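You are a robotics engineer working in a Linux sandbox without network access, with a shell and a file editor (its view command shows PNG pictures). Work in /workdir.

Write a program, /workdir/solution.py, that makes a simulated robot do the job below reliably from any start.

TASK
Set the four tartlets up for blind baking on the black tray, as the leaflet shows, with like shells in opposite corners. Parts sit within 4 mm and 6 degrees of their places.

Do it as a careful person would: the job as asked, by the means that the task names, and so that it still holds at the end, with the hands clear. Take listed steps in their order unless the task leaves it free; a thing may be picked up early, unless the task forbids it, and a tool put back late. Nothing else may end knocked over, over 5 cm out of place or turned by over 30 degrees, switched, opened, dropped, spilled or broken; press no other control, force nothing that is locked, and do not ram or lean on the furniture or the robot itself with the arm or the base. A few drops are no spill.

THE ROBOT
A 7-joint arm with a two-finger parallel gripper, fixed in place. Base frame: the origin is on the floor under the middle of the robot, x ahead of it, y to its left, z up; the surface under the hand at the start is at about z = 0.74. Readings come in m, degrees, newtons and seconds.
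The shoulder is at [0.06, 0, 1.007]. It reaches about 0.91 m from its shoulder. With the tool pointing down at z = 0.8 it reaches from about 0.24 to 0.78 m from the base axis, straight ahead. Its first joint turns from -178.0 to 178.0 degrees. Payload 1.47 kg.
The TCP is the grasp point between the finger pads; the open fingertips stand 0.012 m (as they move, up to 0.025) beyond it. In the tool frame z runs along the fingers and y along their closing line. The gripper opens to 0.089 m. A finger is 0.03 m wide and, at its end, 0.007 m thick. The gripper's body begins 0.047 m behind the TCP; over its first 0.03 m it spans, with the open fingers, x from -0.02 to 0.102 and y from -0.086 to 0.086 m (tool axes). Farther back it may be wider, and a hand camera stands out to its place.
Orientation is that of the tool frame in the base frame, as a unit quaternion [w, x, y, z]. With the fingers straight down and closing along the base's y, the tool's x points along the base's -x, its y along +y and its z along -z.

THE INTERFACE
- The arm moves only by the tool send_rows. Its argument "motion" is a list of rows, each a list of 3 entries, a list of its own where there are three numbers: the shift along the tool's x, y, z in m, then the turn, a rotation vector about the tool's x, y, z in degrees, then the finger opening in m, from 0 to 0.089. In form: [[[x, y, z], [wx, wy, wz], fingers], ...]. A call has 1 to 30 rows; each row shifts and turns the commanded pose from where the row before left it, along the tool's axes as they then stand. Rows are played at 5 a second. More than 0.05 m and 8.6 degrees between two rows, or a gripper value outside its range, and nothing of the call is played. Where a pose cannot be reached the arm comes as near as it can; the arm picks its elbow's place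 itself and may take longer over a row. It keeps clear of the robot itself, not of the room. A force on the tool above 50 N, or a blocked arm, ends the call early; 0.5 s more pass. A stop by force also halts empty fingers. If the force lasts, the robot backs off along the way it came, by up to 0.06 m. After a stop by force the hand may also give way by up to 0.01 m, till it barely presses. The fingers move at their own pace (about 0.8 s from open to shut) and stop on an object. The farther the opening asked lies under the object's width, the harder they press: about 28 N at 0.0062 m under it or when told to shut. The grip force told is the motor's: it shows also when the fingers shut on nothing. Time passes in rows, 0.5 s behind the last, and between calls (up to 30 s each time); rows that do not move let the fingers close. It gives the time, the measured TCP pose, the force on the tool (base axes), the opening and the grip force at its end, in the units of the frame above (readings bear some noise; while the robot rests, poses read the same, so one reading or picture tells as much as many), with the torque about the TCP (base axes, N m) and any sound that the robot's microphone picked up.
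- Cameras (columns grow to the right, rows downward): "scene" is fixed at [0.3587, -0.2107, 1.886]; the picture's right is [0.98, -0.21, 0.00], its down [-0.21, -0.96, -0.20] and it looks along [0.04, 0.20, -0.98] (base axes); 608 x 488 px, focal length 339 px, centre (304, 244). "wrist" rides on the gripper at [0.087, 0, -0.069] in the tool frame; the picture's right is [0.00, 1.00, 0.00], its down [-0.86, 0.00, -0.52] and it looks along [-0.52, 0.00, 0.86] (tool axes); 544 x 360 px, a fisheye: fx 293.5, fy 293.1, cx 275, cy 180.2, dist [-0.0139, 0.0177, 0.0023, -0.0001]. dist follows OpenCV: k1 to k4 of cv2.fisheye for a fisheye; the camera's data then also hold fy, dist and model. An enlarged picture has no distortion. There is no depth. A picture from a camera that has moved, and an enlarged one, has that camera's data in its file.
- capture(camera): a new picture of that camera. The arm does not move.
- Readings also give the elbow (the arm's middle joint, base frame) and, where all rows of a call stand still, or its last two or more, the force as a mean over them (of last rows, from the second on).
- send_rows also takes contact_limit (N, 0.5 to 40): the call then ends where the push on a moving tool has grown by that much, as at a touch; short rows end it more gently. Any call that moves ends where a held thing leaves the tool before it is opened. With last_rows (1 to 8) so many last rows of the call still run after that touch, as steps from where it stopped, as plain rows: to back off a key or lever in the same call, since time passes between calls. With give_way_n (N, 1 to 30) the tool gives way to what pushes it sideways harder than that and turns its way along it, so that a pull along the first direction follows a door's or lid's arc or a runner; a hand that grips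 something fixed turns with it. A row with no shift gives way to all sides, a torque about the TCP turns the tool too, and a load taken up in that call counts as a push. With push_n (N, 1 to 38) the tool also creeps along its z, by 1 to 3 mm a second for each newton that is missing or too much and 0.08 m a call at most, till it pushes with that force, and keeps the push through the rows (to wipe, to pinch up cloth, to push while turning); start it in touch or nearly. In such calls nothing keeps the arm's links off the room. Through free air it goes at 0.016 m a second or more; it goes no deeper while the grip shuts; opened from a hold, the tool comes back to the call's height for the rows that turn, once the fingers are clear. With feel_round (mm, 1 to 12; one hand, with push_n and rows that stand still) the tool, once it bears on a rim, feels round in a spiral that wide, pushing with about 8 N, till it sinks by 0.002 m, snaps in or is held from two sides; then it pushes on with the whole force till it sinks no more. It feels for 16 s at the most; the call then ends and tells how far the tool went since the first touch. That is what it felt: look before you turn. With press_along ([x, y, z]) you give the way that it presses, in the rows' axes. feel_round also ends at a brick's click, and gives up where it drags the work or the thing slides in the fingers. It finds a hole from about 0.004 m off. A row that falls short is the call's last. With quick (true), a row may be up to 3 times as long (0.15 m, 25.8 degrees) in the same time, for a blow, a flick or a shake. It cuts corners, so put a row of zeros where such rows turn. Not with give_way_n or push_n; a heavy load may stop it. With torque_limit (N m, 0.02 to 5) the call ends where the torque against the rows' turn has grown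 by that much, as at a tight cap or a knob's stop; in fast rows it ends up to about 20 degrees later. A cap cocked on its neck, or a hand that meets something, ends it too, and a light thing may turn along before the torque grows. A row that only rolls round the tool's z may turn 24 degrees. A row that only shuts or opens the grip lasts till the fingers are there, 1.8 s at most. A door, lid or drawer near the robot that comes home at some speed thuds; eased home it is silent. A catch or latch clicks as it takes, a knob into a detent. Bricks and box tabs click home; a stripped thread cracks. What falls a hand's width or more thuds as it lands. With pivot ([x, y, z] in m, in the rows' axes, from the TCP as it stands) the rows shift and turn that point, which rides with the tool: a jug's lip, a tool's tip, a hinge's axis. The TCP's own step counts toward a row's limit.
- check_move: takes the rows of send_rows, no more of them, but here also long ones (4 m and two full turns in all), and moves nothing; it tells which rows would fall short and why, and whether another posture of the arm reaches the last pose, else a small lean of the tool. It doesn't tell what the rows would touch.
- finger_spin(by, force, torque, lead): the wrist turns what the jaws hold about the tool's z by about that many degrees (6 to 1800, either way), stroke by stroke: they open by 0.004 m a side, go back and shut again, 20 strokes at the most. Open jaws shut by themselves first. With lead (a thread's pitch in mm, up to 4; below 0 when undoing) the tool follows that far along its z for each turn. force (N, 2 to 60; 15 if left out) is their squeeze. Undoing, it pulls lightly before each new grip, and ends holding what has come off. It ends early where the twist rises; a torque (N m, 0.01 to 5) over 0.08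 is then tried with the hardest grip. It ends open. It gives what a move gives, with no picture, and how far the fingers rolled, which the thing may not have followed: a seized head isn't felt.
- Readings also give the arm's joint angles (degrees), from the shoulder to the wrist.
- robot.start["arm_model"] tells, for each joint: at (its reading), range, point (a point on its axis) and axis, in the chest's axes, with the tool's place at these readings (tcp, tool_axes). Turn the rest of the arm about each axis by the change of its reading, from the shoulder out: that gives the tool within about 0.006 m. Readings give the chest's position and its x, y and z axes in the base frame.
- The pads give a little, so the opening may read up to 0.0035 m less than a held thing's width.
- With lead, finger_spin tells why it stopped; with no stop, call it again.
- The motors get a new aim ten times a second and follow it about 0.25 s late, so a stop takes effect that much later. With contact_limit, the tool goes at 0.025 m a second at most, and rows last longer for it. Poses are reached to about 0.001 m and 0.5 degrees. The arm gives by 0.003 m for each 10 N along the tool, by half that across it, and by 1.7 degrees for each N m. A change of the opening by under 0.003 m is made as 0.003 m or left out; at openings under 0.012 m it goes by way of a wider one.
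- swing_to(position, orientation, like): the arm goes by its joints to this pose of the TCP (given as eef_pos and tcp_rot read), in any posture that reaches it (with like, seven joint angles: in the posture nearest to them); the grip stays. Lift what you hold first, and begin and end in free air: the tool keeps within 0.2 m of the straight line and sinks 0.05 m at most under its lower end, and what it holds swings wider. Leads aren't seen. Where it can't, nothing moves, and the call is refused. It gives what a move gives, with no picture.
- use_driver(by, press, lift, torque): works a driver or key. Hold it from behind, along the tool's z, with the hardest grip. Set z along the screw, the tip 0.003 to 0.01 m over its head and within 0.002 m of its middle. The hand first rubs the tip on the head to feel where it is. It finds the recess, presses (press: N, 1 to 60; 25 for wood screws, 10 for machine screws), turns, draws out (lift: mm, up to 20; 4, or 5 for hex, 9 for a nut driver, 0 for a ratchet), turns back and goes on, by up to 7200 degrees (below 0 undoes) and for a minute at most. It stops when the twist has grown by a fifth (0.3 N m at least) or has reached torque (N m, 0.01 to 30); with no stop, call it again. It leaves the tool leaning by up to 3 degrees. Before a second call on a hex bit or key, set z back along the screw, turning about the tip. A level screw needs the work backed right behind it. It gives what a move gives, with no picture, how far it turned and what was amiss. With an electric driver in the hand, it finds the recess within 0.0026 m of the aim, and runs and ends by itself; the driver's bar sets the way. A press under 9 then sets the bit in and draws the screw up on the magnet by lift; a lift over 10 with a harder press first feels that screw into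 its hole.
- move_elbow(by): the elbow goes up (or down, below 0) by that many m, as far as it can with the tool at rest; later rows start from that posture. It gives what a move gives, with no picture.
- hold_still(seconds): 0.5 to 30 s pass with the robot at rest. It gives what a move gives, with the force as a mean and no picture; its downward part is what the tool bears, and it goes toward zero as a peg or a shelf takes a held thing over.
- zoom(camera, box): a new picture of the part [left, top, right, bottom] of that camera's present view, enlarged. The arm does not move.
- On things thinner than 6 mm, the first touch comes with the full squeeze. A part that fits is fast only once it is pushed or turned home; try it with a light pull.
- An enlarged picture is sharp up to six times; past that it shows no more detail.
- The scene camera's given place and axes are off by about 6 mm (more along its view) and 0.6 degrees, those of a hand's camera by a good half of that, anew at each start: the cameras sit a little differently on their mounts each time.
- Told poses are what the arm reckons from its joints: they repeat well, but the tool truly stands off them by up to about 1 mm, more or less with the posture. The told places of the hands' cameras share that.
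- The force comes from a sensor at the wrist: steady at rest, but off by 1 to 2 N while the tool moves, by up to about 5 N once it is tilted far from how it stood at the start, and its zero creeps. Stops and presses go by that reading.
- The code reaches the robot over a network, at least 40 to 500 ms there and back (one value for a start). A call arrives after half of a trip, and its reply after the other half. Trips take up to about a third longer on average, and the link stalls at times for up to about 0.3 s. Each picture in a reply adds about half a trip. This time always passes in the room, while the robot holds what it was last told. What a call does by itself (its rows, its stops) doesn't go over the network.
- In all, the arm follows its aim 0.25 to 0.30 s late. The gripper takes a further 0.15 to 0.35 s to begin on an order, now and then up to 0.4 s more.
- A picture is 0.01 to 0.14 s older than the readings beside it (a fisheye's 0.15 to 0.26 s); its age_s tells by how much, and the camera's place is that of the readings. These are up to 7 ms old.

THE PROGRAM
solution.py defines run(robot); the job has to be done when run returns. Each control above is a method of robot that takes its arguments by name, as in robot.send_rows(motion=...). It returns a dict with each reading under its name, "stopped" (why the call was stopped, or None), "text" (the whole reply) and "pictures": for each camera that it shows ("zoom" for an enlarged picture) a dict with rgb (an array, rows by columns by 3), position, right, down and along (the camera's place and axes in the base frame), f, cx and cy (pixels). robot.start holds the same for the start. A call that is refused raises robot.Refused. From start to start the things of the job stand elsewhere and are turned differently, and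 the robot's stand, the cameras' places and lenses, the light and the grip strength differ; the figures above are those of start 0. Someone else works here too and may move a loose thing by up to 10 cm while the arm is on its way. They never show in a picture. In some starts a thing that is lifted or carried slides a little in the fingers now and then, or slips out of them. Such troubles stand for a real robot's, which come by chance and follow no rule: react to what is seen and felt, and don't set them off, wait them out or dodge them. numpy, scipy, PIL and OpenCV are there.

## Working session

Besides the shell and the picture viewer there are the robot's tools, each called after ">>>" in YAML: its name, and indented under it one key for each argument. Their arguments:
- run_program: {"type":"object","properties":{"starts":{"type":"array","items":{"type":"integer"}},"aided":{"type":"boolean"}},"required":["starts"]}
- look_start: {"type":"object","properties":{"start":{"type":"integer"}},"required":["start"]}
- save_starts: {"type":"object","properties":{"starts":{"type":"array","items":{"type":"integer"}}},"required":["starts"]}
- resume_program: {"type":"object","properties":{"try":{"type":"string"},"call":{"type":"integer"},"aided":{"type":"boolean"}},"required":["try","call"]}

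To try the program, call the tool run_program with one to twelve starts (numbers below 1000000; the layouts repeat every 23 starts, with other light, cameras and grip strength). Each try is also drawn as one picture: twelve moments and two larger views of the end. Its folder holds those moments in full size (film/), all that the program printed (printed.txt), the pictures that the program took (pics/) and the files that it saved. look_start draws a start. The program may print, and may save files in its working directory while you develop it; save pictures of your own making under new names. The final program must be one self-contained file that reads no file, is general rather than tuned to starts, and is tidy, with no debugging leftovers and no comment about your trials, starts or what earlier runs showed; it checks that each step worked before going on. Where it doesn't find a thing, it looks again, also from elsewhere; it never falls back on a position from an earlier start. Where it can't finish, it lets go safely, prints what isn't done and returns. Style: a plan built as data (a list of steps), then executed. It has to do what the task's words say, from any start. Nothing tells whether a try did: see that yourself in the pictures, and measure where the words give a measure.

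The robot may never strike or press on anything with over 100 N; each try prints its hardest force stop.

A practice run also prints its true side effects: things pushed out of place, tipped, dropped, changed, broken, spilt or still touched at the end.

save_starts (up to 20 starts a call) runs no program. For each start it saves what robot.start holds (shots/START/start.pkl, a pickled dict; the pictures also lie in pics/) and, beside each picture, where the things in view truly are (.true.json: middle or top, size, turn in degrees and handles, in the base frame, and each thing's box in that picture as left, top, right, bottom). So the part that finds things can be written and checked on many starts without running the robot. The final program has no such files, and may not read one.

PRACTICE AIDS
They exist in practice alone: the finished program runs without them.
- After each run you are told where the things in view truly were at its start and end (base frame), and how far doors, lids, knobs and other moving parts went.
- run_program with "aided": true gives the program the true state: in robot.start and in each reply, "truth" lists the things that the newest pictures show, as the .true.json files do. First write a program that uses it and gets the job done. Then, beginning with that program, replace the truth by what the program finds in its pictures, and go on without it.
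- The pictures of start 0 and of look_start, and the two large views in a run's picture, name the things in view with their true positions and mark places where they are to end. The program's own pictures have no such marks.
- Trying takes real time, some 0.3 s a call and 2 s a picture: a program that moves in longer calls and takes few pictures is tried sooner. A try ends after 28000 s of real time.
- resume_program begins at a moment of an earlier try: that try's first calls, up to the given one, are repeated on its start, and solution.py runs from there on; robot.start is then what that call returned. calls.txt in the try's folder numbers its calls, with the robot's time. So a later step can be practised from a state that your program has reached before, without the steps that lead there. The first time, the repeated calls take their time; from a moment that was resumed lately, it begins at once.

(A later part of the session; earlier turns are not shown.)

```bash
cd /workdir && cat src/a_model.py src/b_sight.py
```

```text
"""Sets four tartlets up for blind baking on the black tray.

The frame goes into the tray; then each of its corners gets a fluted tin, a loose bottom, a shell
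and a pie weight. Everything is found with the wrist camera: roughly by its colour on a map of the
table, then exactly by fitting its outline to a close picture. Lengths are in m, angles in degrees.
"""
from collections import Counter
from contextlib import suppress
from dataclasses import dataclass, field, replace
from itertools import chain, product

import cv2
import numpy as np
from scipy.ndimage import uniform_filter1d
from scipy.optimize import least_squares
from scipy.spatial.transform import Rotation

# ------------------------------------------------------------------------------------ the things

TABLE = 0.74
UP = np.array([0.0, 0.0, 1.0])
TRAY_SIZE, TRAY_HEIGHT, TRAY_FLOOR = (0.206, 0.176), 0.018, 0.004
FRAME_SIZE, FRAME_PLATE = (0.197, 0.167), 0.009
HOLE_OFFSET, HOLE_RADIUS = np.array([0.052, 0.041]), 0.0281
CORNERS = ((1, 1), (-1, 1), (-1, -1), (1, -1))
RAIL_SIZE, RAIL_HEIGHT = (0.30, 0.022), 0.014
LEAFLET_WIDTH, LEAFLET_DEPTH, LEAFLET_HEIGHT = 0.42, 0.15, 0.26
FLUTES = 20


class Trouble(Exception):
    """A step did not go as meant; the text says what was seen or felt."""


def ring(radius, height, centre=(0.0, 0.0), count=120):
    """Points of a level circle, with their outward normals."""
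    angles = np.linspace(0, 2 * np.pi, count, endpoint=False)
    normals = np.c_[np.cos(angles), np.sin(angles), np.zeros(count)]
    return normals * radius + [*centre, height], normals


def rectangle(size, height, count=40, corner=0.008):
    """Points of a level rectangle without its corners, with their outward normals."""
    points, normals = [], []
    for axis, sign in product((0, 1), (1, -1)):
        side = np.full((count, 3), height, float)
        side[:, axis] = sign * size[axis] / 2
        side[:, 1 - axis] = np.linspace(-1, 1, count) * (size[1 - axis] / 2 - corner)
        points.append(side)
        normals.append(np.tile(sign * np.eye(3)[axis], (count, 1)))
    return np.vstack(points), np.vstack(normals)


def joined(loops):
    return tuple(np.vstack(part) for part in zip(*loops))


def edge(contrast, *loops):
    """An edge to look for. One loop shows all round; several, from the foot up, span a wall of which the
    silhouette shows. The contrast tells how warmth, redness and brightness rise against the normals."""
    return np.array([points for points, _ in loops]), loops[0][1], np.float32(contrast)


def inward(loop):
    return loop[0], -loop[1]


@dataclass(frozen=True, eq=False)
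class Kind:
    """Shape, look and handling of one kind of thing; heights count from its foot."""
    name: str
    colour: str
    radius: float
    height: float
    edges: tuple = ()
    grip_width: float = 0.0
    grip_height: float = 0.0
    bite: float = 0.0           # how far the fingertips reach below the grip height
    squeeze: float = 0.0        # how far under the grip width the fingers are told to close
    seat: float = 0.0           # height of its foot over the table when it is in its place
    brim: float = 0.0           # height over the table of what the fingers would land on there
    play: float = 0.0           # how far off the middle of its vessel it may be set down
    fluted: bool = False


def shell(name, colour, contrast):
    edges = (edge(contrast, ring(0.021, 0.0), ring(0.0252, 0.0178)), edge((0, 0, 3), inward(ring(0.0227, 0.018))))
    return Kind(name, colour, 0.026, 0.018, edges, grip_width=0.052, grip_height=0.018, bite=0.0055,
                squeeze=0.0038, seat=TRAY_FLOOR + 0.0036, brim=TRAY_FLOOR + 0.018, play=0.001, fluted=True)


TRAY = Kind("tray", "black", 0.136, TRAY_HEIGHT, (edge((-0.5, 0, -1), rectangle((0.2027, 0.1728), 0.0175)),))
FRAME = Kind("frame", "grey", 0.129, 0.040,
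             (edge((-0.6, 0, 1), joined([rectangle(FRAME_SIZE, FRAME_PLATE)] + [
                 inward(ring(HOLE_RADIUS, FRAME_PLATE, HOLE_OFFSET * corner, 60)) for corner in CORNERS])),),
             grip_width=0.022, grip_height=0.036, bite=0.018, squeeze=0.008, seat=TRAY_FLOOR, brim=TRAY_HEIGHT)
HOLE = Kind("hole", "black", HOLE_RADIUS, 0.0, (edge((0, 0, -1), ring(HOLE_RADIUS, 0.0)),))
TIN = Kind("tin", "gold", 0.029, 0.018,
           (edge((0.5, 0, 1), ring(0.0282, 0.0178)), edge((0, 0, 1.5), inward(ring(0.0269, 0.018)))),
           grip_width=0.058, grip_height=0.018, bite=0.007, squeeze=0.006, seat=TRAY_FLOOR,
           brim=TRAY_FLOOR + FRAME_PLATE, play=0.001, fluted=True)
BOTTOM = Kind("loose bottom", "grey", 0.022, 0.0016, (edge((-0.6, 0, 1), ring(0.022, 0.0016)),),
              grip_width=0.044, grip_height=0.001, bite=0.004, squeeze=0.006, seat=TRAY_FLOOR + 0.002,
              brim=TRAY_FLOOR + 0.017)
PLAIN = shell("plain shell", "cream", (0, -2.5, 1.2))
COCOA = shell("cocoa shell", "brown", (0, 1.5, -0.1))
WEIGHT = Kind("pie weight", "blue", 0.0205, 0.034,
              (edge((-0.5, 0, 0), ring(0.0204, 0.0095), ring(0.0204, 0.011)),
               edge((-0.5, 0, 0), *(ring(r, h, count=50) for r, h in ((0.0087, 0.028), (0.0087, 0.0315), (0.007, 0.034))))),
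              grip_width=0.0175, grip_height=0.030, bite=0.010, squeeze=0.006, seat=TRAY_FLOOR + 0.0066,
              brim=TRAY_FLOOR + 0.020, play=0.0012)
RAIL = Kind("rail", "rail", 0.15, RAIL_HEIGHT)
LEAFLET = Kind("leaflet", "white", 0.21, LEAFLET_HEIGHT)
ROUND_KINDS = (TIN, BOTTOM, PLAIN, COCOA, WEIGHT)


def turn(degrees, axis=UP):
    return Rotation.from_rotvec(np.radians(degrees) * np.asarray(axis, float)).as_matrix()


def wrap(degrees, period=360.0):
    return (degrees + period / 2) % period - period / 2


def bearing(vector):
    return float(np.degrees(np.arctan2(vector[1], vector[0])))


@dataclass(eq=False)
class Thing:
    """A thing at a pose: the middle of its foot and its axes, as columns."""
    kind: Kind
    at: np.ndarray
    axes: np.ndarray = field(default_factory=lambda: np.eye(3))

    @property
    def yaw(self):
        return bearing(self.axes[:, 0])

    @property
    def tilt(self):
        return float(np.degrees(np.arccos(np.clip(self.axes[2, 2], -1, 1))))

    def point(self, local):
        return self.at + np.asarray(local) @ self.axes.T

    def local(self, point):
        return (np.asarray(point) - self.at) @ self.axes

    def relative(self, other):
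        """The other thing's pose in this one's axes."""
        return Thing(other.kind, self.local(other.at), self.axes.T @ other.axes)

    def absolute(self, other):
        """The pose of a thing that is given in this one's axes."""
        return Thing(other.kind, self.point(other.at), self.axes @ other.axes)

    @property
    def grip(self):
        return self.point(UP * self.kind.grip_height)

    def lifted_to(self, height):
        """The thing with its foot at a height over the table."""
        return replace(self, at=np.array([*self.at[:2], TABLE + height]))

    def levelled(self, height):
        return replace(self, axes=turn(self.yaw)).lifted_to(height)

    def moved(self, change):
        """The thing shifted by change[:3] and turned by change[3:] (radians) about where it is gripped."""
        spin = Rotation.from_rotvec(change[3:]).as_matrix()
        return Thing(self.kind, self.grip + change[:3] + spin @ (self.at - self.grip), spin @ self.axes)

    def outline(self, eye):
        """The edge points that show from the eye, in the thing's own axes, their normals and contrasts."""
        parts = []
        for loops, normals, contrast in self.kind.edges:
            walls = np.cross(np.cross(UP, normals), np.diff(loops, axis=0))
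            averted = np.sum(walls * (self.local(eye) - loops[1:]), axis=2) < 0
            points = loops[averted.sum(axis=0), np.arange(len(normals))]
            parts.append((points, normals, np.tile(contrast, (len(points), 1))))
        return joined(parts)


def apart(one, other):
    """Level distance between two points."""
    return float(np.hypot(one[0] - other[0], one[1] - other[1]))


def fingertip(opening):
    """How far the fingertips stand beyond the TCP: they swing on 55 mm links."""
    return np.sqrt(0.055 ** 2 - (opening / 2 - 0.009) ** 2) - 0.030


# ------------------------------------------------------------------------------------- pictures

WOOD_OVER_GREY = np.array([0.18, 0.30])     # log(R/G) and log(G/B) of the table less those of grey
CHROMA_AXES = np.array([[0.18, 0.30], [0.30, -0.18]]) / (WOOD_OVER_GREY @ WOOD_OVER_GREY)


def log_colours(rgb, blur):
    logs = np.log(cv2.GaussianBlur(rgb.astype(np.float32), (0, 0), blur) + 4)
    return np.dstack([logs[..., 0] - logs[..., 1], logs[..., 1] - logs[..., 2], logs[..., 1]])


def sample(image, pixels):
    return cv2.remap(image, pixels[..., 0].astype(np.float32), pixels[..., 1].astype(np.float32),
                     cv2.INTER_LINEAR, borderMode=cv2.BORDER_REPLICATE)


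def camera_axes(picture):
    return np.array([picture["right"], picture["down"], picture["along"]], float).T


class Lens:
    """What is learnt about a camera: how it sits on its mount, and how it renders the wood."""

    def __init__(self, pictures):
        self.mount = np.zeros(6)
        colours = np.vstack([log_colours(p["rgb"], 1.5)[::3, ::3].reshape(-1, 3) for p in pictures])
        chroma = colours[colours[:, 2] > 3.8, :2]
        self.wood = WOOD_OVER_GREY
        for width in (0.16, 0.12, 0.08, 0.06):
            self.wood = np.median(chroma[np.linalg.norm(chroma - self.wood, axis=1) < width], axis=0)


class View:
    """A picture as warmth (grey 0, wood 1), redness (wood 0) and brightness (log, wood 0)."""

    def __init__(self, picture, lens, tool=None, opening=None):
        self.picture, self.lens, self.tool, self.opening = picture, lens, tool, opening
        self.told_axes = camera_axes(picture)
        self.height, self.width = picture["rgb"].shape[:2]
        colours = log_colours(picture["rgb"], 1.0)
        chroma = (colours[..., :2] - self.lens.wood) @ CHROMA_AXES.T + [1, 0]
        wood = (abs(chroma[..., 0] - 1) < 0.2) & (abs(chroma[..., 1]) < 0.06)
        level = np.median(colours[wood, 2]) if wood.mean() > 0.03 else np.percentile(colours[..., 2], 70)
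        self.tones = np.dstack([chroma, colours[..., 2] - level]).astype(np.float32)

    @property
    def eye(self):
        return self.picture["position"] + self.told_axes @ self.lens.mount[:3]

    @property
    def axes(self):
        return self.told_axes @ Rotation.from_rotvec(self.lens.mount[3:]).as_matrix()

    def pixels(self, points):
        picture, rays = self.picture, (points - self.eye) @ self.axes
        if picture.get("model") == "fisheye":
            across = np.maximum(np.hypot(rays[..., 0], rays[..., 1]), 1e-9)
            angle = np.arctan2(across, rays[..., 2])
            scale = angle * np.polyval([*picture["dist"][::-1], 1], np.minimum(angle, 1.3) ** 2) / across
        else:
            scale = 1 / np.maximum(rays[..., 2], 1e-6)
        focal = [picture["f"], picture.get("fy", picture["f"])]
        return rays[..., :2] * scale[..., None] * focal + [picture["cx"] - 0.5, picture["cy"] - 0.5]

    def shows(self, points, margin=0.002):
        """Which points lie in the picture and are not hidden by the hand."""
        pixels = self.pixels(points)
        shown = np.all((pixels > 3) & (pixels < [self.width - 4, self.height - 4]), axis=-1)
        if self.tool is None:
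            return shown
        eye = (self.eye - self.tool.at) @ self.tool.axes
        rays = (points - self.eye) @ self.tool.axes
        for x in (0.016, 0.008, 0.0, -0.008, -0.016):
            share = (x - eye[0]) / np.minimum(rays[..., 0], -1e-6)
            aside = abs(eye[1] + share * rays[..., 1]) - self.opening / 2
            back = fingertip(self.opening) - (eye[2] + share * rays[..., 2])
            finger = (back > -margin) & (aside > -margin) & (aside < 0.008 + margin + 0.45 * back)
            shown &= ~((share < 1.05) & (finger | (back > 0.045)))
        return shown


def ramp(values, zero, one):
    return np.clip((values - zero) / (one - zero), 0, 1)


COLOURS = {
    "wood": lambda w, r, b: ramp(abs(w - 1), 0.35, 0.2) * ramp(abs(r), 0.14, 0.07),
    "gold": lambda w, r, b: ramp(w, 1.2, 1.5) * ramp(r, 0.2, 0.1),
    "cream": lambda w, r, b: ramp(r, -0.05, -0.11) * ramp(abs(w - 0.9), 0.5, 0.35) * ramp(b, -0.9, -0.6),
    "brown": lambda w, r, b: ramp(r, 0.2, 0.35) * ramp(w, 0.1, 0.35) * ramp(b, -0.5, -0.8),
    "blue": lambda w, r, b: ramp(w, -0.25, -0.6) * ramp(r, 0.05, 0.15),
    "grey": lambda w, r, b: ramp(abs(w), 0.55, 0.35) * ramp(b, -0.55, -0.35),
    "not grey": lambda w, r, b: 1 - COLOURS["grey"](w, r, b),
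    "black": lambda w, r, b: ramp(abs(w), 0.65, 0.4) * ramp(b, -0.3, -0.5),
    "white": lambda w, r, b: ramp(abs(w), 0.55, 0.35) * ramp(b, -0.1, 0.15),
    "rail": lambda w, r, b: ramp(abs(w - 1), 0.25, 0.45) + ramp(r, 0.08, 0.16) * ramp(abs(w - 1), 0.45, 0.25),
}


class Chart:
    """A map of the table from above, merged from views; the steepest view of a spot counts most."""

    def __init__(self, views, centre, reach, cell, height=0.012):
        steps = np.arange(-reach, reach, cell)
        x, y = np.meshgrid(centre[0] + steps, centre[1] + steps)
        self.cell, self.points = cell, np.dstack([x, y, np.full_like(x, TABLE + height)])
        total, weights = 0.0, 0.0
        for view in views:
            rays = view.eye - self.points
            weight = view.shows(self.points, 0.004) * (rays[..., 2] / np.linalg.norm(rays, axis=2)) ** 24
            total = total + weight[..., None] * sample(view.tones, view.pixels(self.points))
            weights = weights + weight
        self.seen = (weights > 1e-8).astype(np.float32)
        self.tones = total / np.maximum(weights, 1e-12)[..., None]
        self.masks = {}

    def mask(self, colour):
        if colour not in self.masks:
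            self.masks[colour] = (COLOURS[colour](*self.tones.transpose(2, 0, 1)) * self.seen).astype(np.float32)
        return self.masks[colour]

    def share(self, colour, region, reach, yaw=0.0, least_seen=0.7):
        """For each cell, the share of the region round it that has the colour, as far as it is seen."""
        steps = np.arange(-int(reach / self.cell), int(reach / self.cell) + 1) * self.cell
        kernel = region(*(np.dstack(np.meshgrid(steps, steps)) @ turn(yaw)[:2, :2]).transpose(2, 0, 1))
        kernel = kernel.astype(np.float32) / kernel.sum()
        hits, seen = (cv2.filter2D(image, -1, kernel, borderType=cv2.BORDER_CONSTANT)
                      for image in (self.mask(colour), self.seen))
        return hits / np.maximum(seen, least_seen)

    def find(self, kind, least=0.5):
        """The things of a kind that the map shows, the likeliest first."""
        return self.find_large(kind, least) if kind in PATTERNS else self.find_round(kind, least)

    def find_round(self, kind, least):
        radius = kind.radius
        score = (self.share(kind.colour, band(0.6 * radius if kind is TIN else 0.0, 0.95 * radius), radius)
                 - 1.5 * self.share(kind.colour, band(radius + 0.005, radius + 0.011), radius + 0.011))
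        score *= self.share("wood", band(0.0, 0.14), 0.14, least_seen=0.01) > 0.3     # on the table, not beside it
        found = []
        while score.max() > least and len(found) < 12:
            point = self.points[np.unravel_index(score.argmax(), score.shape)]
            found.append(Thing(kind, point).lifted_to(0.0))
            score[np.linalg.norm(self.points - point, axis=2) < 1.8 * radius] = 0
        return found

    def find_large(self, kind, least):
        reach, period, regions = PATTERNS[kind]

        def at_yaw(yaw):
            score = np.prod([self.share(colour, region, reach, yaw) for colour, region in regions], axis=0)
            cell = np.unravel_index(score.argmax(), score.shape)
            return score[cell], yaw, self.points[cell]
        yaw = max(map(at_yaw, np.arange(0, period, 6.0)), key=lambda hit: hit[0])[1]
        score, yaw, point = max(map(at_yaw, yaw + np.arange(-4, 5.0)), key=lambda hit: hit[0])
        note("pattern", kind.name, point, yaw, float(score))
        return [Thing(kind, point, turn(yaw)).lifted_to(0.0)] if score > least else []


def band(inner, outer):
    return lambda x, y: (np.hypot(x, y) >= inner) & (np.hypot(x, y) <= outer)


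def box(size, grown=0.0):
    return lambda x, y: (abs(x) <= size[0] / 2 + grown) & (abs(y) <= size[1] / 2 + grown)


def border(size, inner, outer):
    return lambda x, y: box(size, outer)(x, y) & ~box(size, inner)(x, y)


def in_holes(x, y):
    return np.hypot(abs(x) - HOLE_OFFSET[0], abs(y) - HOLE_OFFSET[1]) < HOLE_RADIUS


PATTERNS = {    # reach, period of yaw, and the regions that must have certain colours
    TRAY: (0.16, 180, (("black", border(TRAY_SIZE, -0.02, 0.0)), ("wood", border(TRAY_SIZE, 0.002, 0.014)))),
    FRAME: (0.15, 180, (("grey", lambda x, y: box(FRAME_SIZE)(x, y) & ~in_holes(x, y)),
                        ("not grey", lambda x, y: in_holes(x, y) | border(FRAME_SIZE, 0.002, 0.01)(x, y)))),
    RAIL: (0.17, 180, (("rail", box(RAIL_SIZE)),
                       ("wood", lambda x, y: (abs(x) < 0.16) & (abs(y - 0.03) < 0.007)),
                       ("wood", lambda x, y: (abs(x) < 0.16) & (abs(y + 0.03) < 0.007)))),
    LEAFLET: (0.26, 360, (("white", lambda x, y: (abs(y) < 0.21) & (x > 0) & (x < 0.012)),
                          ("wood", lambda x, y: (abs(y) < 0.21) & (x < 0) & (x > -0.02)),
                          ("wood", lambda x, y: (abs(abs(y) - 0.235) < 0.015) & (abs(x) < 0.02)))),
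}


# ------------------------------------------------------------------------------ fitting outlines

LEVEL_SHIFTS = np.eye(6)[:2]
LEVEL_MOVES = np.eye(6)[[0, 1, 5]]
UPRIGHT_MOVES = np.eye(6)[[0, 1, 2, 5]]
ROUND_MOVES = np.eye(6)[:5]
ALL_MOVES = np.eye(6)


class Edges:
    """Edge strength along short lines across the outline of a thing, as a view shows it."""

    STEP = 0.5

    def __init__(self, view, thing, reach):
        points, normals, contrasts = thing.outline(view.eye)
        keep = view.shows(thing.point(points))
        self.view, self.share_shown = view, keep.mean()
        if keep.sum() < 12:
            raise Trouble(f"the {thing.kind.name} is out of sight")
        self.points, normals = points[keep], normals[keep]
        self.start = view.pixels(thing.point(self.points))
        along = view.pixels(thing.point(self.points + 1e-4 * np.cross(UP, normals))) - self.start
        along /= np.linalg.norm(along, axis=1, keepdims=True)
        self.across = np.c_[along[:, 1], -along[:, 0]]
        outward = view.pixels(thing.point(self.points + 1e-4 * normals)) - self.start
        self.across *= np.sign(np.sum(self.across * outward, axis=1))[:, None]
        self.scale = view.picture["f"] / np.linalg.norm(thing.at - view.eye)
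        count = int(max(reach * self.scale, 2.0) / self.STEP)
        self.offsets = np.arange(-count, count + 1) * self.STEP
        lines = self.start[:, None] + self.across[:, None] * self.offsets[:, None]
        gap = max(1.0, 0.0003 * self.scale) * self.across[:, None]
        rise = np.mean([sample(view.tones, lines - gap + side * along[:, None])
                        - sample(view.tones, lines + gap + side * along[:, None]) for side in (-2, 0, 2)], axis=0)
        self.strength = np.sum(rise * contrasts[keep][:, None], axis=2)

    def shifts(self, thing):
        """How far, in pixels, each point has gone along its line when the thing is at this pose."""
        return np.sum((self.view.pixels(thing.point(self.points)) - self.start) * self.across, axis=1)

    def support(self, shifts):
        """How well edges bear out each row of shifts, from 0 to 1."""
        soft = cv2.GaussianBlur(np.tanh(np.maximum(self.strength, 0) / 0.4), (0, 0),
                                sigmaX=max(0.0004 * self.scale / self.STEP, 1), sigmaY=0.5)
        columns = np.clip(np.rint((shifts - self.offsets[0]) / self.STEP).astype(int), 0, len(self.offsets) - 1)
        return soft[np.arange(len(self.points)), columns].mean(axis=-1)

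    def peaks(self):
        """Where the edge lies on each line, and whether there is a clear one."""
        rows, best = np.arange(len(self.points)), self.strength.argmax(axis=1)
        inner = np.clip(best, 1, len(self.offsets) - 2)
        before, peak, after = (self.strength[rows, inner + k] for k in (-1, 0, 1))
        nudge = 0.5 * (before - after) / np.minimum(before - 2 * peak + after, -1e-6)
        return self.offsets[inner] + self.STEP * np.clip(nudge, -1, 1), (best == inner) & (peak > 0.08)


def align(view, thing, freedoms, spans):
    """The pose, on a grid of the given spans along the freedoms, that the edges bear out best."""
    edges = Edges(view, thing, 0.012)
    slopes = np.array([edges.shifts(thing.moved(1e-4 * freedom)) / 1e-4 for freedom in freedoms])
    count = 25 if len(freedoms) < 3 else 15
    grid = np.array(list(product(*(np.linspace(-span, span, count) for span in spans))))
    return thing.moved(grid[edges.support(grid @ slopes).argmax()] @ freedoms)


def refine(view, thing, freedoms):
    """The pose that fits the nearest edges, and the share of the outline that they confirm."""
    for reach in (0.002, 0.0013, 0.0013):
        edges = Edges(view, thing, reach)
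        offsets, clear = edges.peaks()
        slopes = np.array([edges.shifts(thing.moved(1e-4 * freedom)) / 1e-4 for freedom in freedoms]).T
        slack, change = max(0.0005 * edges.scale, 0.7), np.zeros(len(freedoms))
        for _ in range(8):
            weighted = slopes.T * clear / (1 + ((slopes @ change - offsets) / slack) ** 2)
            change = np.linalg.solve(weighted @ slopes + 100 * np.eye(len(freedoms)), weighted @ offsets)
        thing = thing.moved(change @ freedoms)
    return thing, float(np.mean(clear & (abs(slopes @ change - offsets) < 1.6 * slack)))


def fit_level(view, thing, span):
    """The pose of a thing that lies within a span of where it is thought to be, at the same height and tilt."""
    if thing.kind in PATTERNS:
        freedoms, spans = LEVEL_MOVES, (span, span, 0.05)
    else:
        freedoms, spans = LEVEL_SHIFTS, (span, span)
    return refine(view, align(view, thing, freedoms, spans), freedoms)


def fit_tray(view, tray):
    """The tray's pose from straight above. Its height is left free, which takes up small errors of scale."""
    starts = (fit_level(view, tray.lifted_to(height), 0.008)[0] for height in (0.0, -0.0015, 0.0015))
    tray, quality = best_fit(refine(view, start, UPRIGHT_MOVES) for start in starts)
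    note("tray", tray.at, quality)
    return tray.lifted_to(0.0), quality


def best_fit(fits):
    return max(fits, key=lambda fit: fit[1])


def fit_free(view, thing, span, heights):
    """The pose of a thing that may lie at any of the heights, level or propped up on one side."""
    slopes = [np.zeros(3)] + [turn(thing.yaw + angle)[:, 0] * 0.005 / thing.kind.radius for angle in range(0, 360, 45)]
    starts = [thing.levelled(height).moved(np.r_[0, 0, 0, slope]) for height in heights for slope in slopes]
    fits = sorted((fit_level(view, start, span) for start in starts), key=lambda fit: -fit[1])
    return best_fit(refine(view, near, ALL_MOVES if thing.kind in PATTERNS else ROUND_MOVES) for near, _ in fits[:4])


def fit_resting(view, thing, span, heights):
    """The pose of a thing that lies level at one of the heights, unless it fits clearly better propped up."""
    level = best_fit(fit_level(view, thing.levelled(height), span) for height in heights)
    if level[1] > 0.8:
        return level
    propped = fit_free(view, thing, 0.008, np.arange(min(heights), max(heights) + 0.01, 0.0045))
    return propped if propped[1] > level[1] + 0.2 else level


def flute_yaw(view, thing):
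    """The bearing of a trough between the flutes, from how the bright rim waves in and out."""
    kind, per_flute = thing.kind, 12
    points = thing.at + np.array([ring(kind.radius + step, kind.height, count=per_flute * FLUTES)[0]
                                  for step in np.arange(-0.003, 0.001, 0.0002)])
    light = sample(view.tones, view.pixels(points))[..., 2]
    even = uniform_filter1d(light, per_flute, axis=1, mode="wrap")
    dent = np.sum((light - even) * np.gradient(even, axis=0), axis=0) * view.shows(points).all(axis=0)
    return float(np.degrees(np.angle(dent @ np.exp(2j * np.pi * np.arange(len(dent)) / per_flute)))) / FLUTES
```

```bash
cd /workdir && cat src/c_hand.py src/d_scene.py
```

```text
# ------------------------------------------------------------------------------------- the hand

SHOULDER = np.array([0.06, 0.0, 1.007])
ARM_LENGTH, WRIST_LENGTH, WRIST_OFFSET = 0.6488, 0.247, 0.076
WIDE = 0.088


@dataclass(frozen=True)
class Pose:
    """A pose of the TCP with a level closing line. The camera's side faces yaw; the fingers lean that way."""
    at: np.ndarray
    yaw: float
    lean: float = 0.0

    @property
    def axes(self):
        return turn(self.yaw) @ np.diag([1.0, -1.0, -1.0]) @ turn(self.lean, (0, 1, 0))

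    @property
    def twist(self):
        """The yaw as the last joint sees it."""
        return wrap(self.yaw - bearing(self.at - SHOULDER))

    def shifted(self, shift):
        return replace(self, at=self.at + shift)

    def backed(self, distance):
        return self.shifted(-distance * self.axes[:, 2])

    def towards(self, goal, share):
        """The pose so far along the arc round the shoulder that leads to the goal."""
        arc = wrap(bearing(goal.at - SHOULDER) - bearing(self.at - SHOULDER))
        way = (1 - share) * (self.at - SHOULDER) + share * turn(-arc) @ (goal.at - SHOULDER)
        return Pose(SHOULDER + turn(share * arc) @ way, self.yaw + share * (arc + goal.twist - self.twist),
                    self.lean + share * (goal.lean - self.lean))

    def spare_reach(self):
        fingers = self.axes[:, 2]
        wrist = self.at - WRIST_LENGTH * fingers - SHOULDER
        along = wrist @ fingers
        return ARM_LENGTH - np.hypot(along, np.linalg.norm(wrist - along * fingers) - WRIST_OFFSET)

    def clearance(self, points, opening):
        """The least distance from the hand to the points."""
        tip, half = fingertip(opening), opening / 2
        boxes = np.array([
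            [(-0.015, half, tip - 0.02), (0.015, half + 0.008, tip)],
            [(-0.016, half, -0.047), (0.016, half + 0.02, tip - 0.02)],
            [(-0.02, 0.0, -0.047), (0.02, 0.075, -0.03)],
            [(-0.02, 0.0, -0.077), (0.102, 0.086, -0.047)],
            [(-0.04, 0.0, -0.15), (0.12, 0.086, -0.077)],
            [(-0.06, 0.0, -0.31), (0.06, 0.07, -0.15)]])
        local = (points - self.at) @ self.axes
        local[:, 1] = abs(local[:, 1])
        gaps = np.maximum(boxes[:, None, 0] - local, local - boxes[:, None, 1])
        distances = np.linalg.norm(np.maximum(gaps, 0), axis=2) + np.minimum(gaps.max(axis=2), 0)
        return float(distances.min(initial=1.0))


class Hand:
    """Moves the tool between poses and takes its pictures."""

    def __init__(self, robot):
        self.robot, self.reading, self.asked = robot, robot.start, WIDE
        wrist, tool = robot.start["pictures"]["wrist"], self.tool
        self.camera = tool.relative(Thing(None, np.array(wrist["position"]), camera_axes(wrist)))
        self.lens = None

    @property
    def tool(self):
        w, x, y, z = self.reading["tcp_rot"]
        return Thing(None, np.array(self.reading["eef_pos"], float), Rotation.from_quat([x, y, z, w]).as_matrix())

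    @property
    def pose(self):
        tool = self.tool
        yaw = bearing(tool.axes[:, 1]) + 90
        outward = turn(yaw)[:, 0]
        return Pose(tool.at, yaw, float(np.degrees(np.arctan2(tool.axes[:, 2] @ outward, -tool.axes[2, 2]))))

    @property
    def opening(self):
        return self.reading["opening"]

    @property
    def gripping(self):
        return self.reading["gripper_force"] > 2 and self.opening > self.asked + 0.0003

    @property
    def winding(self):
        """How far the first joint has turned away from the hand, as it does near the stand."""
        return abs(self.reading["joint angles"][0] - bearing(self.tool.at - SHOULDER))

    def call(self, control, **arguments):
        try:
            return getattr(self.robot, control)(**arguments)
        except self.robot.Refused as refusal:
            raise Trouble(f"{control} was refused: {refusal}") from refusal

    def send(self, rows, **options):
        """Plays the rows; gives why they were stopped, if they were."""
        for first in range(0, len(rows), 30):
            self.reading = self.call("send_rows", motion=rows[first:first + 30], **options)
            if self.reading["stopped"]:
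                return self.reading["stopped"]
        return None

    def still(self, count):
        return [[[0, 0, 0], [0, 0, 0], self.asked]] * count

    def rows(self, path, pace):
        """Rows through the poses of the path, each leg eased in and out, and a few to settle."""
        tool, start = self.tool, self.pose
        at, axes, rows = tool.at, tool.axes, []
        for goal in path:
            angle = np.hypot(start.towards(goal, 1).yaw - start.yaw, goal.lean - start.lean)
            middle = start.towards(goal, 0.5).at
            length = np.linalg.norm(middle - start.at) + np.linalg.norm(middle - goal.at)
            count = int(np.ceil(1.3 * max(length / pace, angle / 7.5, 0.1)))
            speeds = np.minimum(np.minimum(np.arange(count), np.arange(count)[::-1]) + 1, max(count / 4, 1))
            for share in np.cumsum(speeds) / speeds.sum():
                pose = start.towards(goal, share)
                spin = Rotation.from_matrix(axes.T @ pose.axes).as_rotvec(degrees=True)
                rows.append([((pose.at - at) @ axes).tolist(), spin.tolist(), self.asked])
                at, axes = pose.at, pose.axes
            start = goal
        return rows + self.still(3)

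    def move(self, *path, opening=None, pace=0.04):
        """Goes through the poses, and makes up for a small miss at the last."""
        if opening is not None:
            self.asked = float(opening)
        for legs, tolerance in ((path, 0.0015), (path[-1:], 0.004)):
            stopped = self.send(self.rows(legs, pace))
            if stopped:
                raise Trouble(f"the hand was {stopped}")
            if np.linalg.norm(self.tool.at - path[-1].at) < tolerance:
                return
        raise Trouble("the hand cannot reach its pose")

    def feel(self, goal, force=4.0, pace=0.004):
        """Moves slowly until something is touched; gives whether it was."""
        return self.send(self.rows([goal], pace), contact_limit=force) is not None

    def swing(self, goal):
        """Goes to a pose high over the table by the joints, into the upright posture of the arm."""
        x, y, z, w = Rotation.from_matrix(goal.axes).as_quat().tolist()
        like = [bearing(goal.at - SHOULDER), 0, 0, 120, 0, 60 - goal.lean, -goal.twist]
        self.reading = self.call("swing_to", position=goal.at.tolist(), orientation=[w, x, y, z], like=like)
        self.send(self.still(2))

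    def unwind(self):
        """Rises to a spot in the open, and swings the arm back into its upright posture there."""
        heading, pose = bearing(self.tool.at - SHOULDER), self.pose
        goal = Pose(SHOULDER + turn(heading) @ [0.48, 0, -0.06], heading)
        with suppress(Trouble):
            self.move(pose.shifted(UP * max(TABLE + 0.13 - pose.at[2], 0)), goal, pace=0.03)
        if self.tool.at[2] > TABLE + 0.12:
            self.swing(goal)

    def fingers(self, opening):
        self.asked = float(opening)
        self.send(self.still(1))

    def pinch(self, opening):
        """Sets the opening while the fingertips bear lightly on what lies below."""
        self.asked = float(opening)
        self.send(self.still(8), push_n=3)

    def capture(self):
        return self.call("capture", camera="wrist")["pictures"]["wrist"], self.tool, self.opening

    def look(self):
        picture, tool, opening = self.capture()
        return View(picture, self.lens, tool, opening)

    def look_at(self, *spheres):
        """An enlarged view that takes in the spheres, each a middle and a radius."""
        wrist, camera, corners = self.robot.start["pictures"]["wrist"], self.tool.absolute(self.camera), []
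        for middle, radius in spheres:
            ray = camera.local(middle)
            across = max(np.hypot(ray[0], ray[1]), 1e-9)
            pixel = ray[:2] / across * np.arctan2(across, ray[2]) * wrist["f"] + [wrist["cx"], wrist["cy"]]
            half = max(wrist["f"] * radius / np.linalg.norm(ray), 46)
            corners += [pixel - half, pixel + half]
        size = wrist["rgb"].shape[1::-1]
        low, high = np.clip(np.min(corners, axis=0), 0, size), np.clip(np.max(corners, axis=0), 0, size)
        if min(high - low) < 40:
            return self.look()
        picture = self.call("zoom", camera="wrist", box=[int(v) for v in (*low, *high)])["pictures"]["zoom"]
        return View(picture, self.lens, self.tool, self.opening)

    def looking_down(self, eye, yaw):
        """The pose that has the camera at a point, looking straight down."""
        along = self.camera.axes[:, 2]
        pose = Pose(eye, yaw, float(np.degrees(np.arctan2(-along[0], along[2]))))
        return pose.shifted(-pose.axes @ self.camera.at)


# ------------------------------------------------------------------------------------- the plan

@dataclass(frozen=True)
class Step:
    """Put one thing of a kind in its place; a corner is given along the tray's long and short side."""
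    kind: Kind
    corner: tuple = None

    def __str__(self):
        return f"{self.kind.name} into " + (f"corner {self.corner}" if self.corner else "the tray")


PLAN = [Step(FRAME),
        *(Step(TIN, corner) for corner in CORNERS),
        *(Step(BOTTOM, corner) for corner in CORNERS),
        *(Step(COCOA if corner[0] == corner[1] else PLAIN, corner) for corner in CORNERS),
        *(Step(WEIGHT, corner) for corner in CORNERS)]


# ---------------------------------------------------------------------------- what lies where

PROPPED = 7     # the tilt from which a round thing does not count as level
PERCHES = (TRAY_FLOOR, TRAY_FLOOR + 0.0035, TRAY_FLOOR + 0.007)     # of the frame: in the tray, on one rim, on two


def is_seated(frame):
    return frame.tilt < 1.3 and frame.at[2] < TABLE + TRAY_FLOOR + 0.0022


def obstacle_points(thing):
    kind = thing.kind
    if kind is LEAFLET:
        rise, across = np.meshgrid(np.linspace(0, 1, 20), np.linspace(-0.5, 0.5, 28) * LEAFLET_WIDTH)
        return thing.point(np.dstack([rise * LEAFLET_DEPTH, across, rise * LEAFLET_HEIGHT]).reshape(-1, 3))
    if kind is RAIL:
        loops = [rectangle(RAIL_SIZE, RAIL_HEIGHT, 40, 0)]
    elif kind is TRAY:
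        loops = [rectangle(TRAY_SIZE, TRAY_HEIGHT, 24, 0)]
    elif kind is FRAME:
        loops = [rectangle(FRAME_SIZE, FRAME_PLATE, 24, 0), ring(0.011, kind.height, count=8)]
    elif kind is WEIGHT:
        loops = [ring(kind.radius, 0.012, count=16), ring(0.009, kind.height, count=8)]
    else:
        loops = [ring(kind.radius, kind.height, count=20)]
    return thing.point(joined(loops)[0])


def grasp_pose(thing, yaw, lean, floor=0.0):
    """The hand round a thing, no deeper than leaves the fingers' corners over a floor."""
    kind = thing.kind
    room = 0.022 if kind is FRAME else min(0.015, thing.grip[2] - TABLE - floor + 0.001)
    bite = min(kind.bite, (room - 0.015 * abs(np.sin(np.radians(lean)))) / np.cos(np.radians(lean)))
    return Pose(thing.grip, yaw, lean).backed(fingertip(kind.grip_width) - bite)


def pinch_pose(thing, yaw, lean):
    """The leaning hand with the lower corners of its pads beside a thin thing; the fingers' ends would ride over it."""
    pose = Pose(thing.grip, yaw, lean).backed(fingertip(thing.kind.grip_width))
    return pose.shifted(0.016 * pose.axes[:, 0])


def approach_opening(kind):
    return kind.grip_width + (0.02 if kind in (FRAME, WEIGHT) else 0.012)


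def awkwardness(poses, points, opening):
    """A cost for the hand taking these poses among the points; infinite if it cannot."""
    if abs(poses[0].twist) > 135 or min(pose.spare_reach() for pose in poses) < 0.006:
        return np.inf
    gap = min(pose.clearance(points, opening) for pose in poses)
    return abs(poses[0].twist) / 30 + 1500 * max(0.009 - gap, 0)


class Scene:
    """What is known to lie where, and what that leaves open to the hand."""

    def __init__(self, views):
        fine, coarse = (Chart(views, (0.35, 0.15), 0.78, cell) for cell in (0.0025, 0.005))
        large = {kind: coarse.find(kind, 0.35) for kind in (TRAY, RAIL, LEAFLET)}
        for kind, found in large.items():
            if not found:
                raise Trouble(f"the {kind.name} is not to be seen")
        self.tray, self.rail, self.leaflet = (found[0] for found in large.values())
        self.loose, self.placed = [], {}
        self.failed_grasps, self.missed = [], []    # poses of the hand; things that a close look did not confirm
        self.adopt(coarse.find(FRAME))
        for kind in ROUND_KINDS:
            self.adopt(fine.find(kind, 0.6))

    @property
    def parts(self):
        return self.loose + list(self.placed.values())

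    def missing(self, kind):
        return sum(step.kind is kind for step in PLAN) - sum(thing.kind is kind for thing in self.parts)

    def adopt(self, sightings):
        """Takes sightings for missing parts, but not those of known parts or of the leaflet's pictures."""
        for thing in sightings:
            behind, aside, _ = self.leaflet.local(thing.at)
            pictured = behind > 0 and abs(aside) < (LEAFLET_WIDTH + behind) / 2
            known = any(other.kind is thing.kind and apart(other.at, thing.at) < 0.022 for other in self.parts)
            if self.missing(thing.kind) and not pictured and not known:
                self.loose.append(thing.lifted_to(self.supports(thing)[0]))

    def failures_at(self, thing):
        """The yaws of the hand with which taking a thing here has failed."""
        return [pose.yaw for pose in self.failed_grasps if apart(pose.at, thing.at) < 0.025]

    def misses(self, thing):
        return sum(other.kind is thing.kind and apart(other.at, thing.at) < 0.02 for other in self.missed)

    def on_tray(self, thing):
        """Whether the thing lies on the tray, or partly so."""
        reach = np.array(TRAY_SIZE) / 2 + 0.6 * thing.kind.radius
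        return bool(np.all(abs(self.tray.local(thing.at)[:2]) < reach))

    def supports(self, thing):
        """The heights over the table at which the foot of a thing may lie, the likeliest first."""
        if self.on_tray(thing):
            return np.linspace(0.018 if thing.kind is FRAME else 0.024, TRAY_FLOOR, 5)
        if np.all(abs(self.rail.local(thing.at)[:2]) < np.array(RAIL_SIZE) / 2 + 0.01):
            return RAIL_HEIGHT, 0.0
        return (0.0, RAIL_HEIGHT) if thing.kind is BOTTOM else (0.0,)

    def needs_pinch(self, thing):
        """Whether the thing is a loose bottom that no longer lies on the rail."""
        return thing.kind is BOTTOM and (self.on_tray(thing) or thing.tilt > PROPPED or thing.at[2] < TABLE + 0.008)

    def strays(self, step):
        """The loose things that lie at a step's place, and may already be in it."""
        place = self.place_of(step)
        return [thing for thing in self.loose if thing.kind is step.kind and apart(thing.at, place.at) < 0.012]

    def move_tray(self, tray):
        """The tray is now there, and what is on it has gone along."""
        self.placed = {step: tray.absolute(self.tray.relative(thing)) for step, thing in self.placed.items()}
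        self.tray = tray

    def vessel(self, step):
        """What takes the step's thing: the tray, a hole in the frame, a tin or a shell."""
        if step.corner is None:
            return self.tray
        stack = [Thing(HOLE, self.placed[Step(FRAME)].point([*(HOLE_OFFSET * step.corner), FRAME_PLATE]))]
        stack += [thing for done, thing in self.placed.items() if done.corner == step.corner]
        return next(thing for thing in reversed(stack) if thing.kind is not BOTTOM)

    def correction(self, step):
        """The shift from the middle of a step's vessel towards its exact corner, as far as there is play for it."""
        shift = (self.tray.point([*(HOLE_OFFSET * step.corner), 0]) - self.vessel(step).at) * [1, 1, 0]
        return shift * min(1.0, step.kind.play / max(np.linalg.norm(shift), 1e-9))

    def uncovered(self):
        """The done steps whose things have no shell or weight in them."""
        covers = [step for step in self.placed if step.kind in (PLAIN, COCOA, WEIGHT)]
        return [step for step in self.placed
                if not any(cover.corner == step.corner and PLAN.index(cover) > PLAN.index(step) for cover in covers)]

    def place_of(self, step):
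        return Thing(step.kind, self.vessel(step).at, self.tray.axes).lifted_to(step.kind.seat)

    def obstacles(self, near, but=None):
        things = self.parts + [self.tray, self.rail, self.leaflet]
        points = np.vstack([obstacle_points(thing) for thing in things if thing is not but])
        return points[np.linalg.norm(points - near, axis=1) < 0.4]

    def best_view(self, poses):
        """The first of the poses that the hand can take well clear of things."""
        for pose in poses:
            if pose.spare_reach() > 0.006 and pose.clearance(self.obstacles(pose.at), WIDE) > 0.015:
                return pose
        raise Trouble("the hand has no room to look")

    def grasp(self, thing, yaw, lean):
        if self.needs_pinch(thing):
            return pinch_pose(thing, yaw, lean)
        return grasp_pose(thing, yaw, lean, thing.kind.brim + 0.0015 if self.on_tray(thing) else 0.0)

    def grasps(self, thing, lean):
        """The ways to take a thing at a lean, each with its cost. The closing line should lie in the thing's plane."""
        points, failures, options = self.obstacles(thing.at, thing), self.failures_at(thing), []
        for yaw in bearing(thing.at - SHOULDER) + np.arange(-130, 131, 10):
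            pose = self.grasp(thing, yaw, lean)
            cost = awkwardness([pose, pose.backed(0.03), pose.shifted(UP * 0.06)], points, approach_opening(thing.kind))
            cost += 60 * abs(pose.axes[:, 1] @ thing.axes[:, 2])
            options.append((cost + 3 * sum(abs(wrap(yaw - failed)) < 45 for failed in failures), pose))
        return options

    def placing_costs(self, place, yaws, lean):
        points = self.obstacles(place.at)
        if self.on_tray(place):
            points = points[points[:, 2] > TABLE + 0.03]
        poses = [grasp_pose(place, yaw, lean) for yaw in yaws]
        return [awkwardness([pose, pose.shifted(UP * 0.03), pose.shifted(UP * 0.07)], points,
                            place.kind.grip_width + 0.008) for pose in poses]

    def choose_grasp(self, thing, place):
        """The best grasp, and the yaw of the hand at the place; the lean stays the same on the way."""
        options = [(np.inf, None, None)]
        for lean in range(18 if self.needs_pinch(thing) else 0, 54, 3):
            grasps = self.grasps(thing, lean)
            if thing.kind is FRAME:
                pairs = [(cost, pose, pose.yaw + place.yaw - thing.yaw + flip)
                         for cost, pose in grasps for flip in (0, 180)]
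            else:
                pairs = [(*min(grasps, key=lambda grasp: grasp[0]), bearing(place.at - SHOULDER) + twist)
                         for twist in range(-120, 121, 15)]
            costs = self.placing_costs(place, [yaw for _, _, yaw in pairs], lean)
            options += [(cost + more + lean / 2, pose, yaw) for (cost, pose, yaw), more in zip(pairs, costs)]
            cost, pose, yaw = min(options, key=lambda option: option[0])
            if cost < (lean + 3) / 2:
                break
        if pose is None:
            raise Trouble(f"the {thing.kind.name} is out of reach")
        note("grasp", thing.kind.name, pose.twist, pose.lean, wrap(yaw - bearing(place.at - SHOULDER)), cost)
        return pose, yaw

    def free_spot(self, thing):
        """A clear spot on the table, near the thing, where an upright hand can take it."""
        others = self.obstacles(thing.at, thing)
        headings = bearing(thing.at - SHOULDER) + np.arange(-24, 25, 1.5)
        spots = [Thing(thing.kind, SHOULDER + turn(heading) @ [reach, 0, 0]).lifted_to(0.0)
                 for heading in headings for reach in np.arange(0.54, 0.70, 0.015)]

        def merit(spot):
            room = np.hypot(*(others - spot.at)[:, :2].T).min(initial=0.07)
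            return room - 0.04 * apart(spot.at, thing.at) - self.on_tray(spot)
        return max(spots, key=merit)
```

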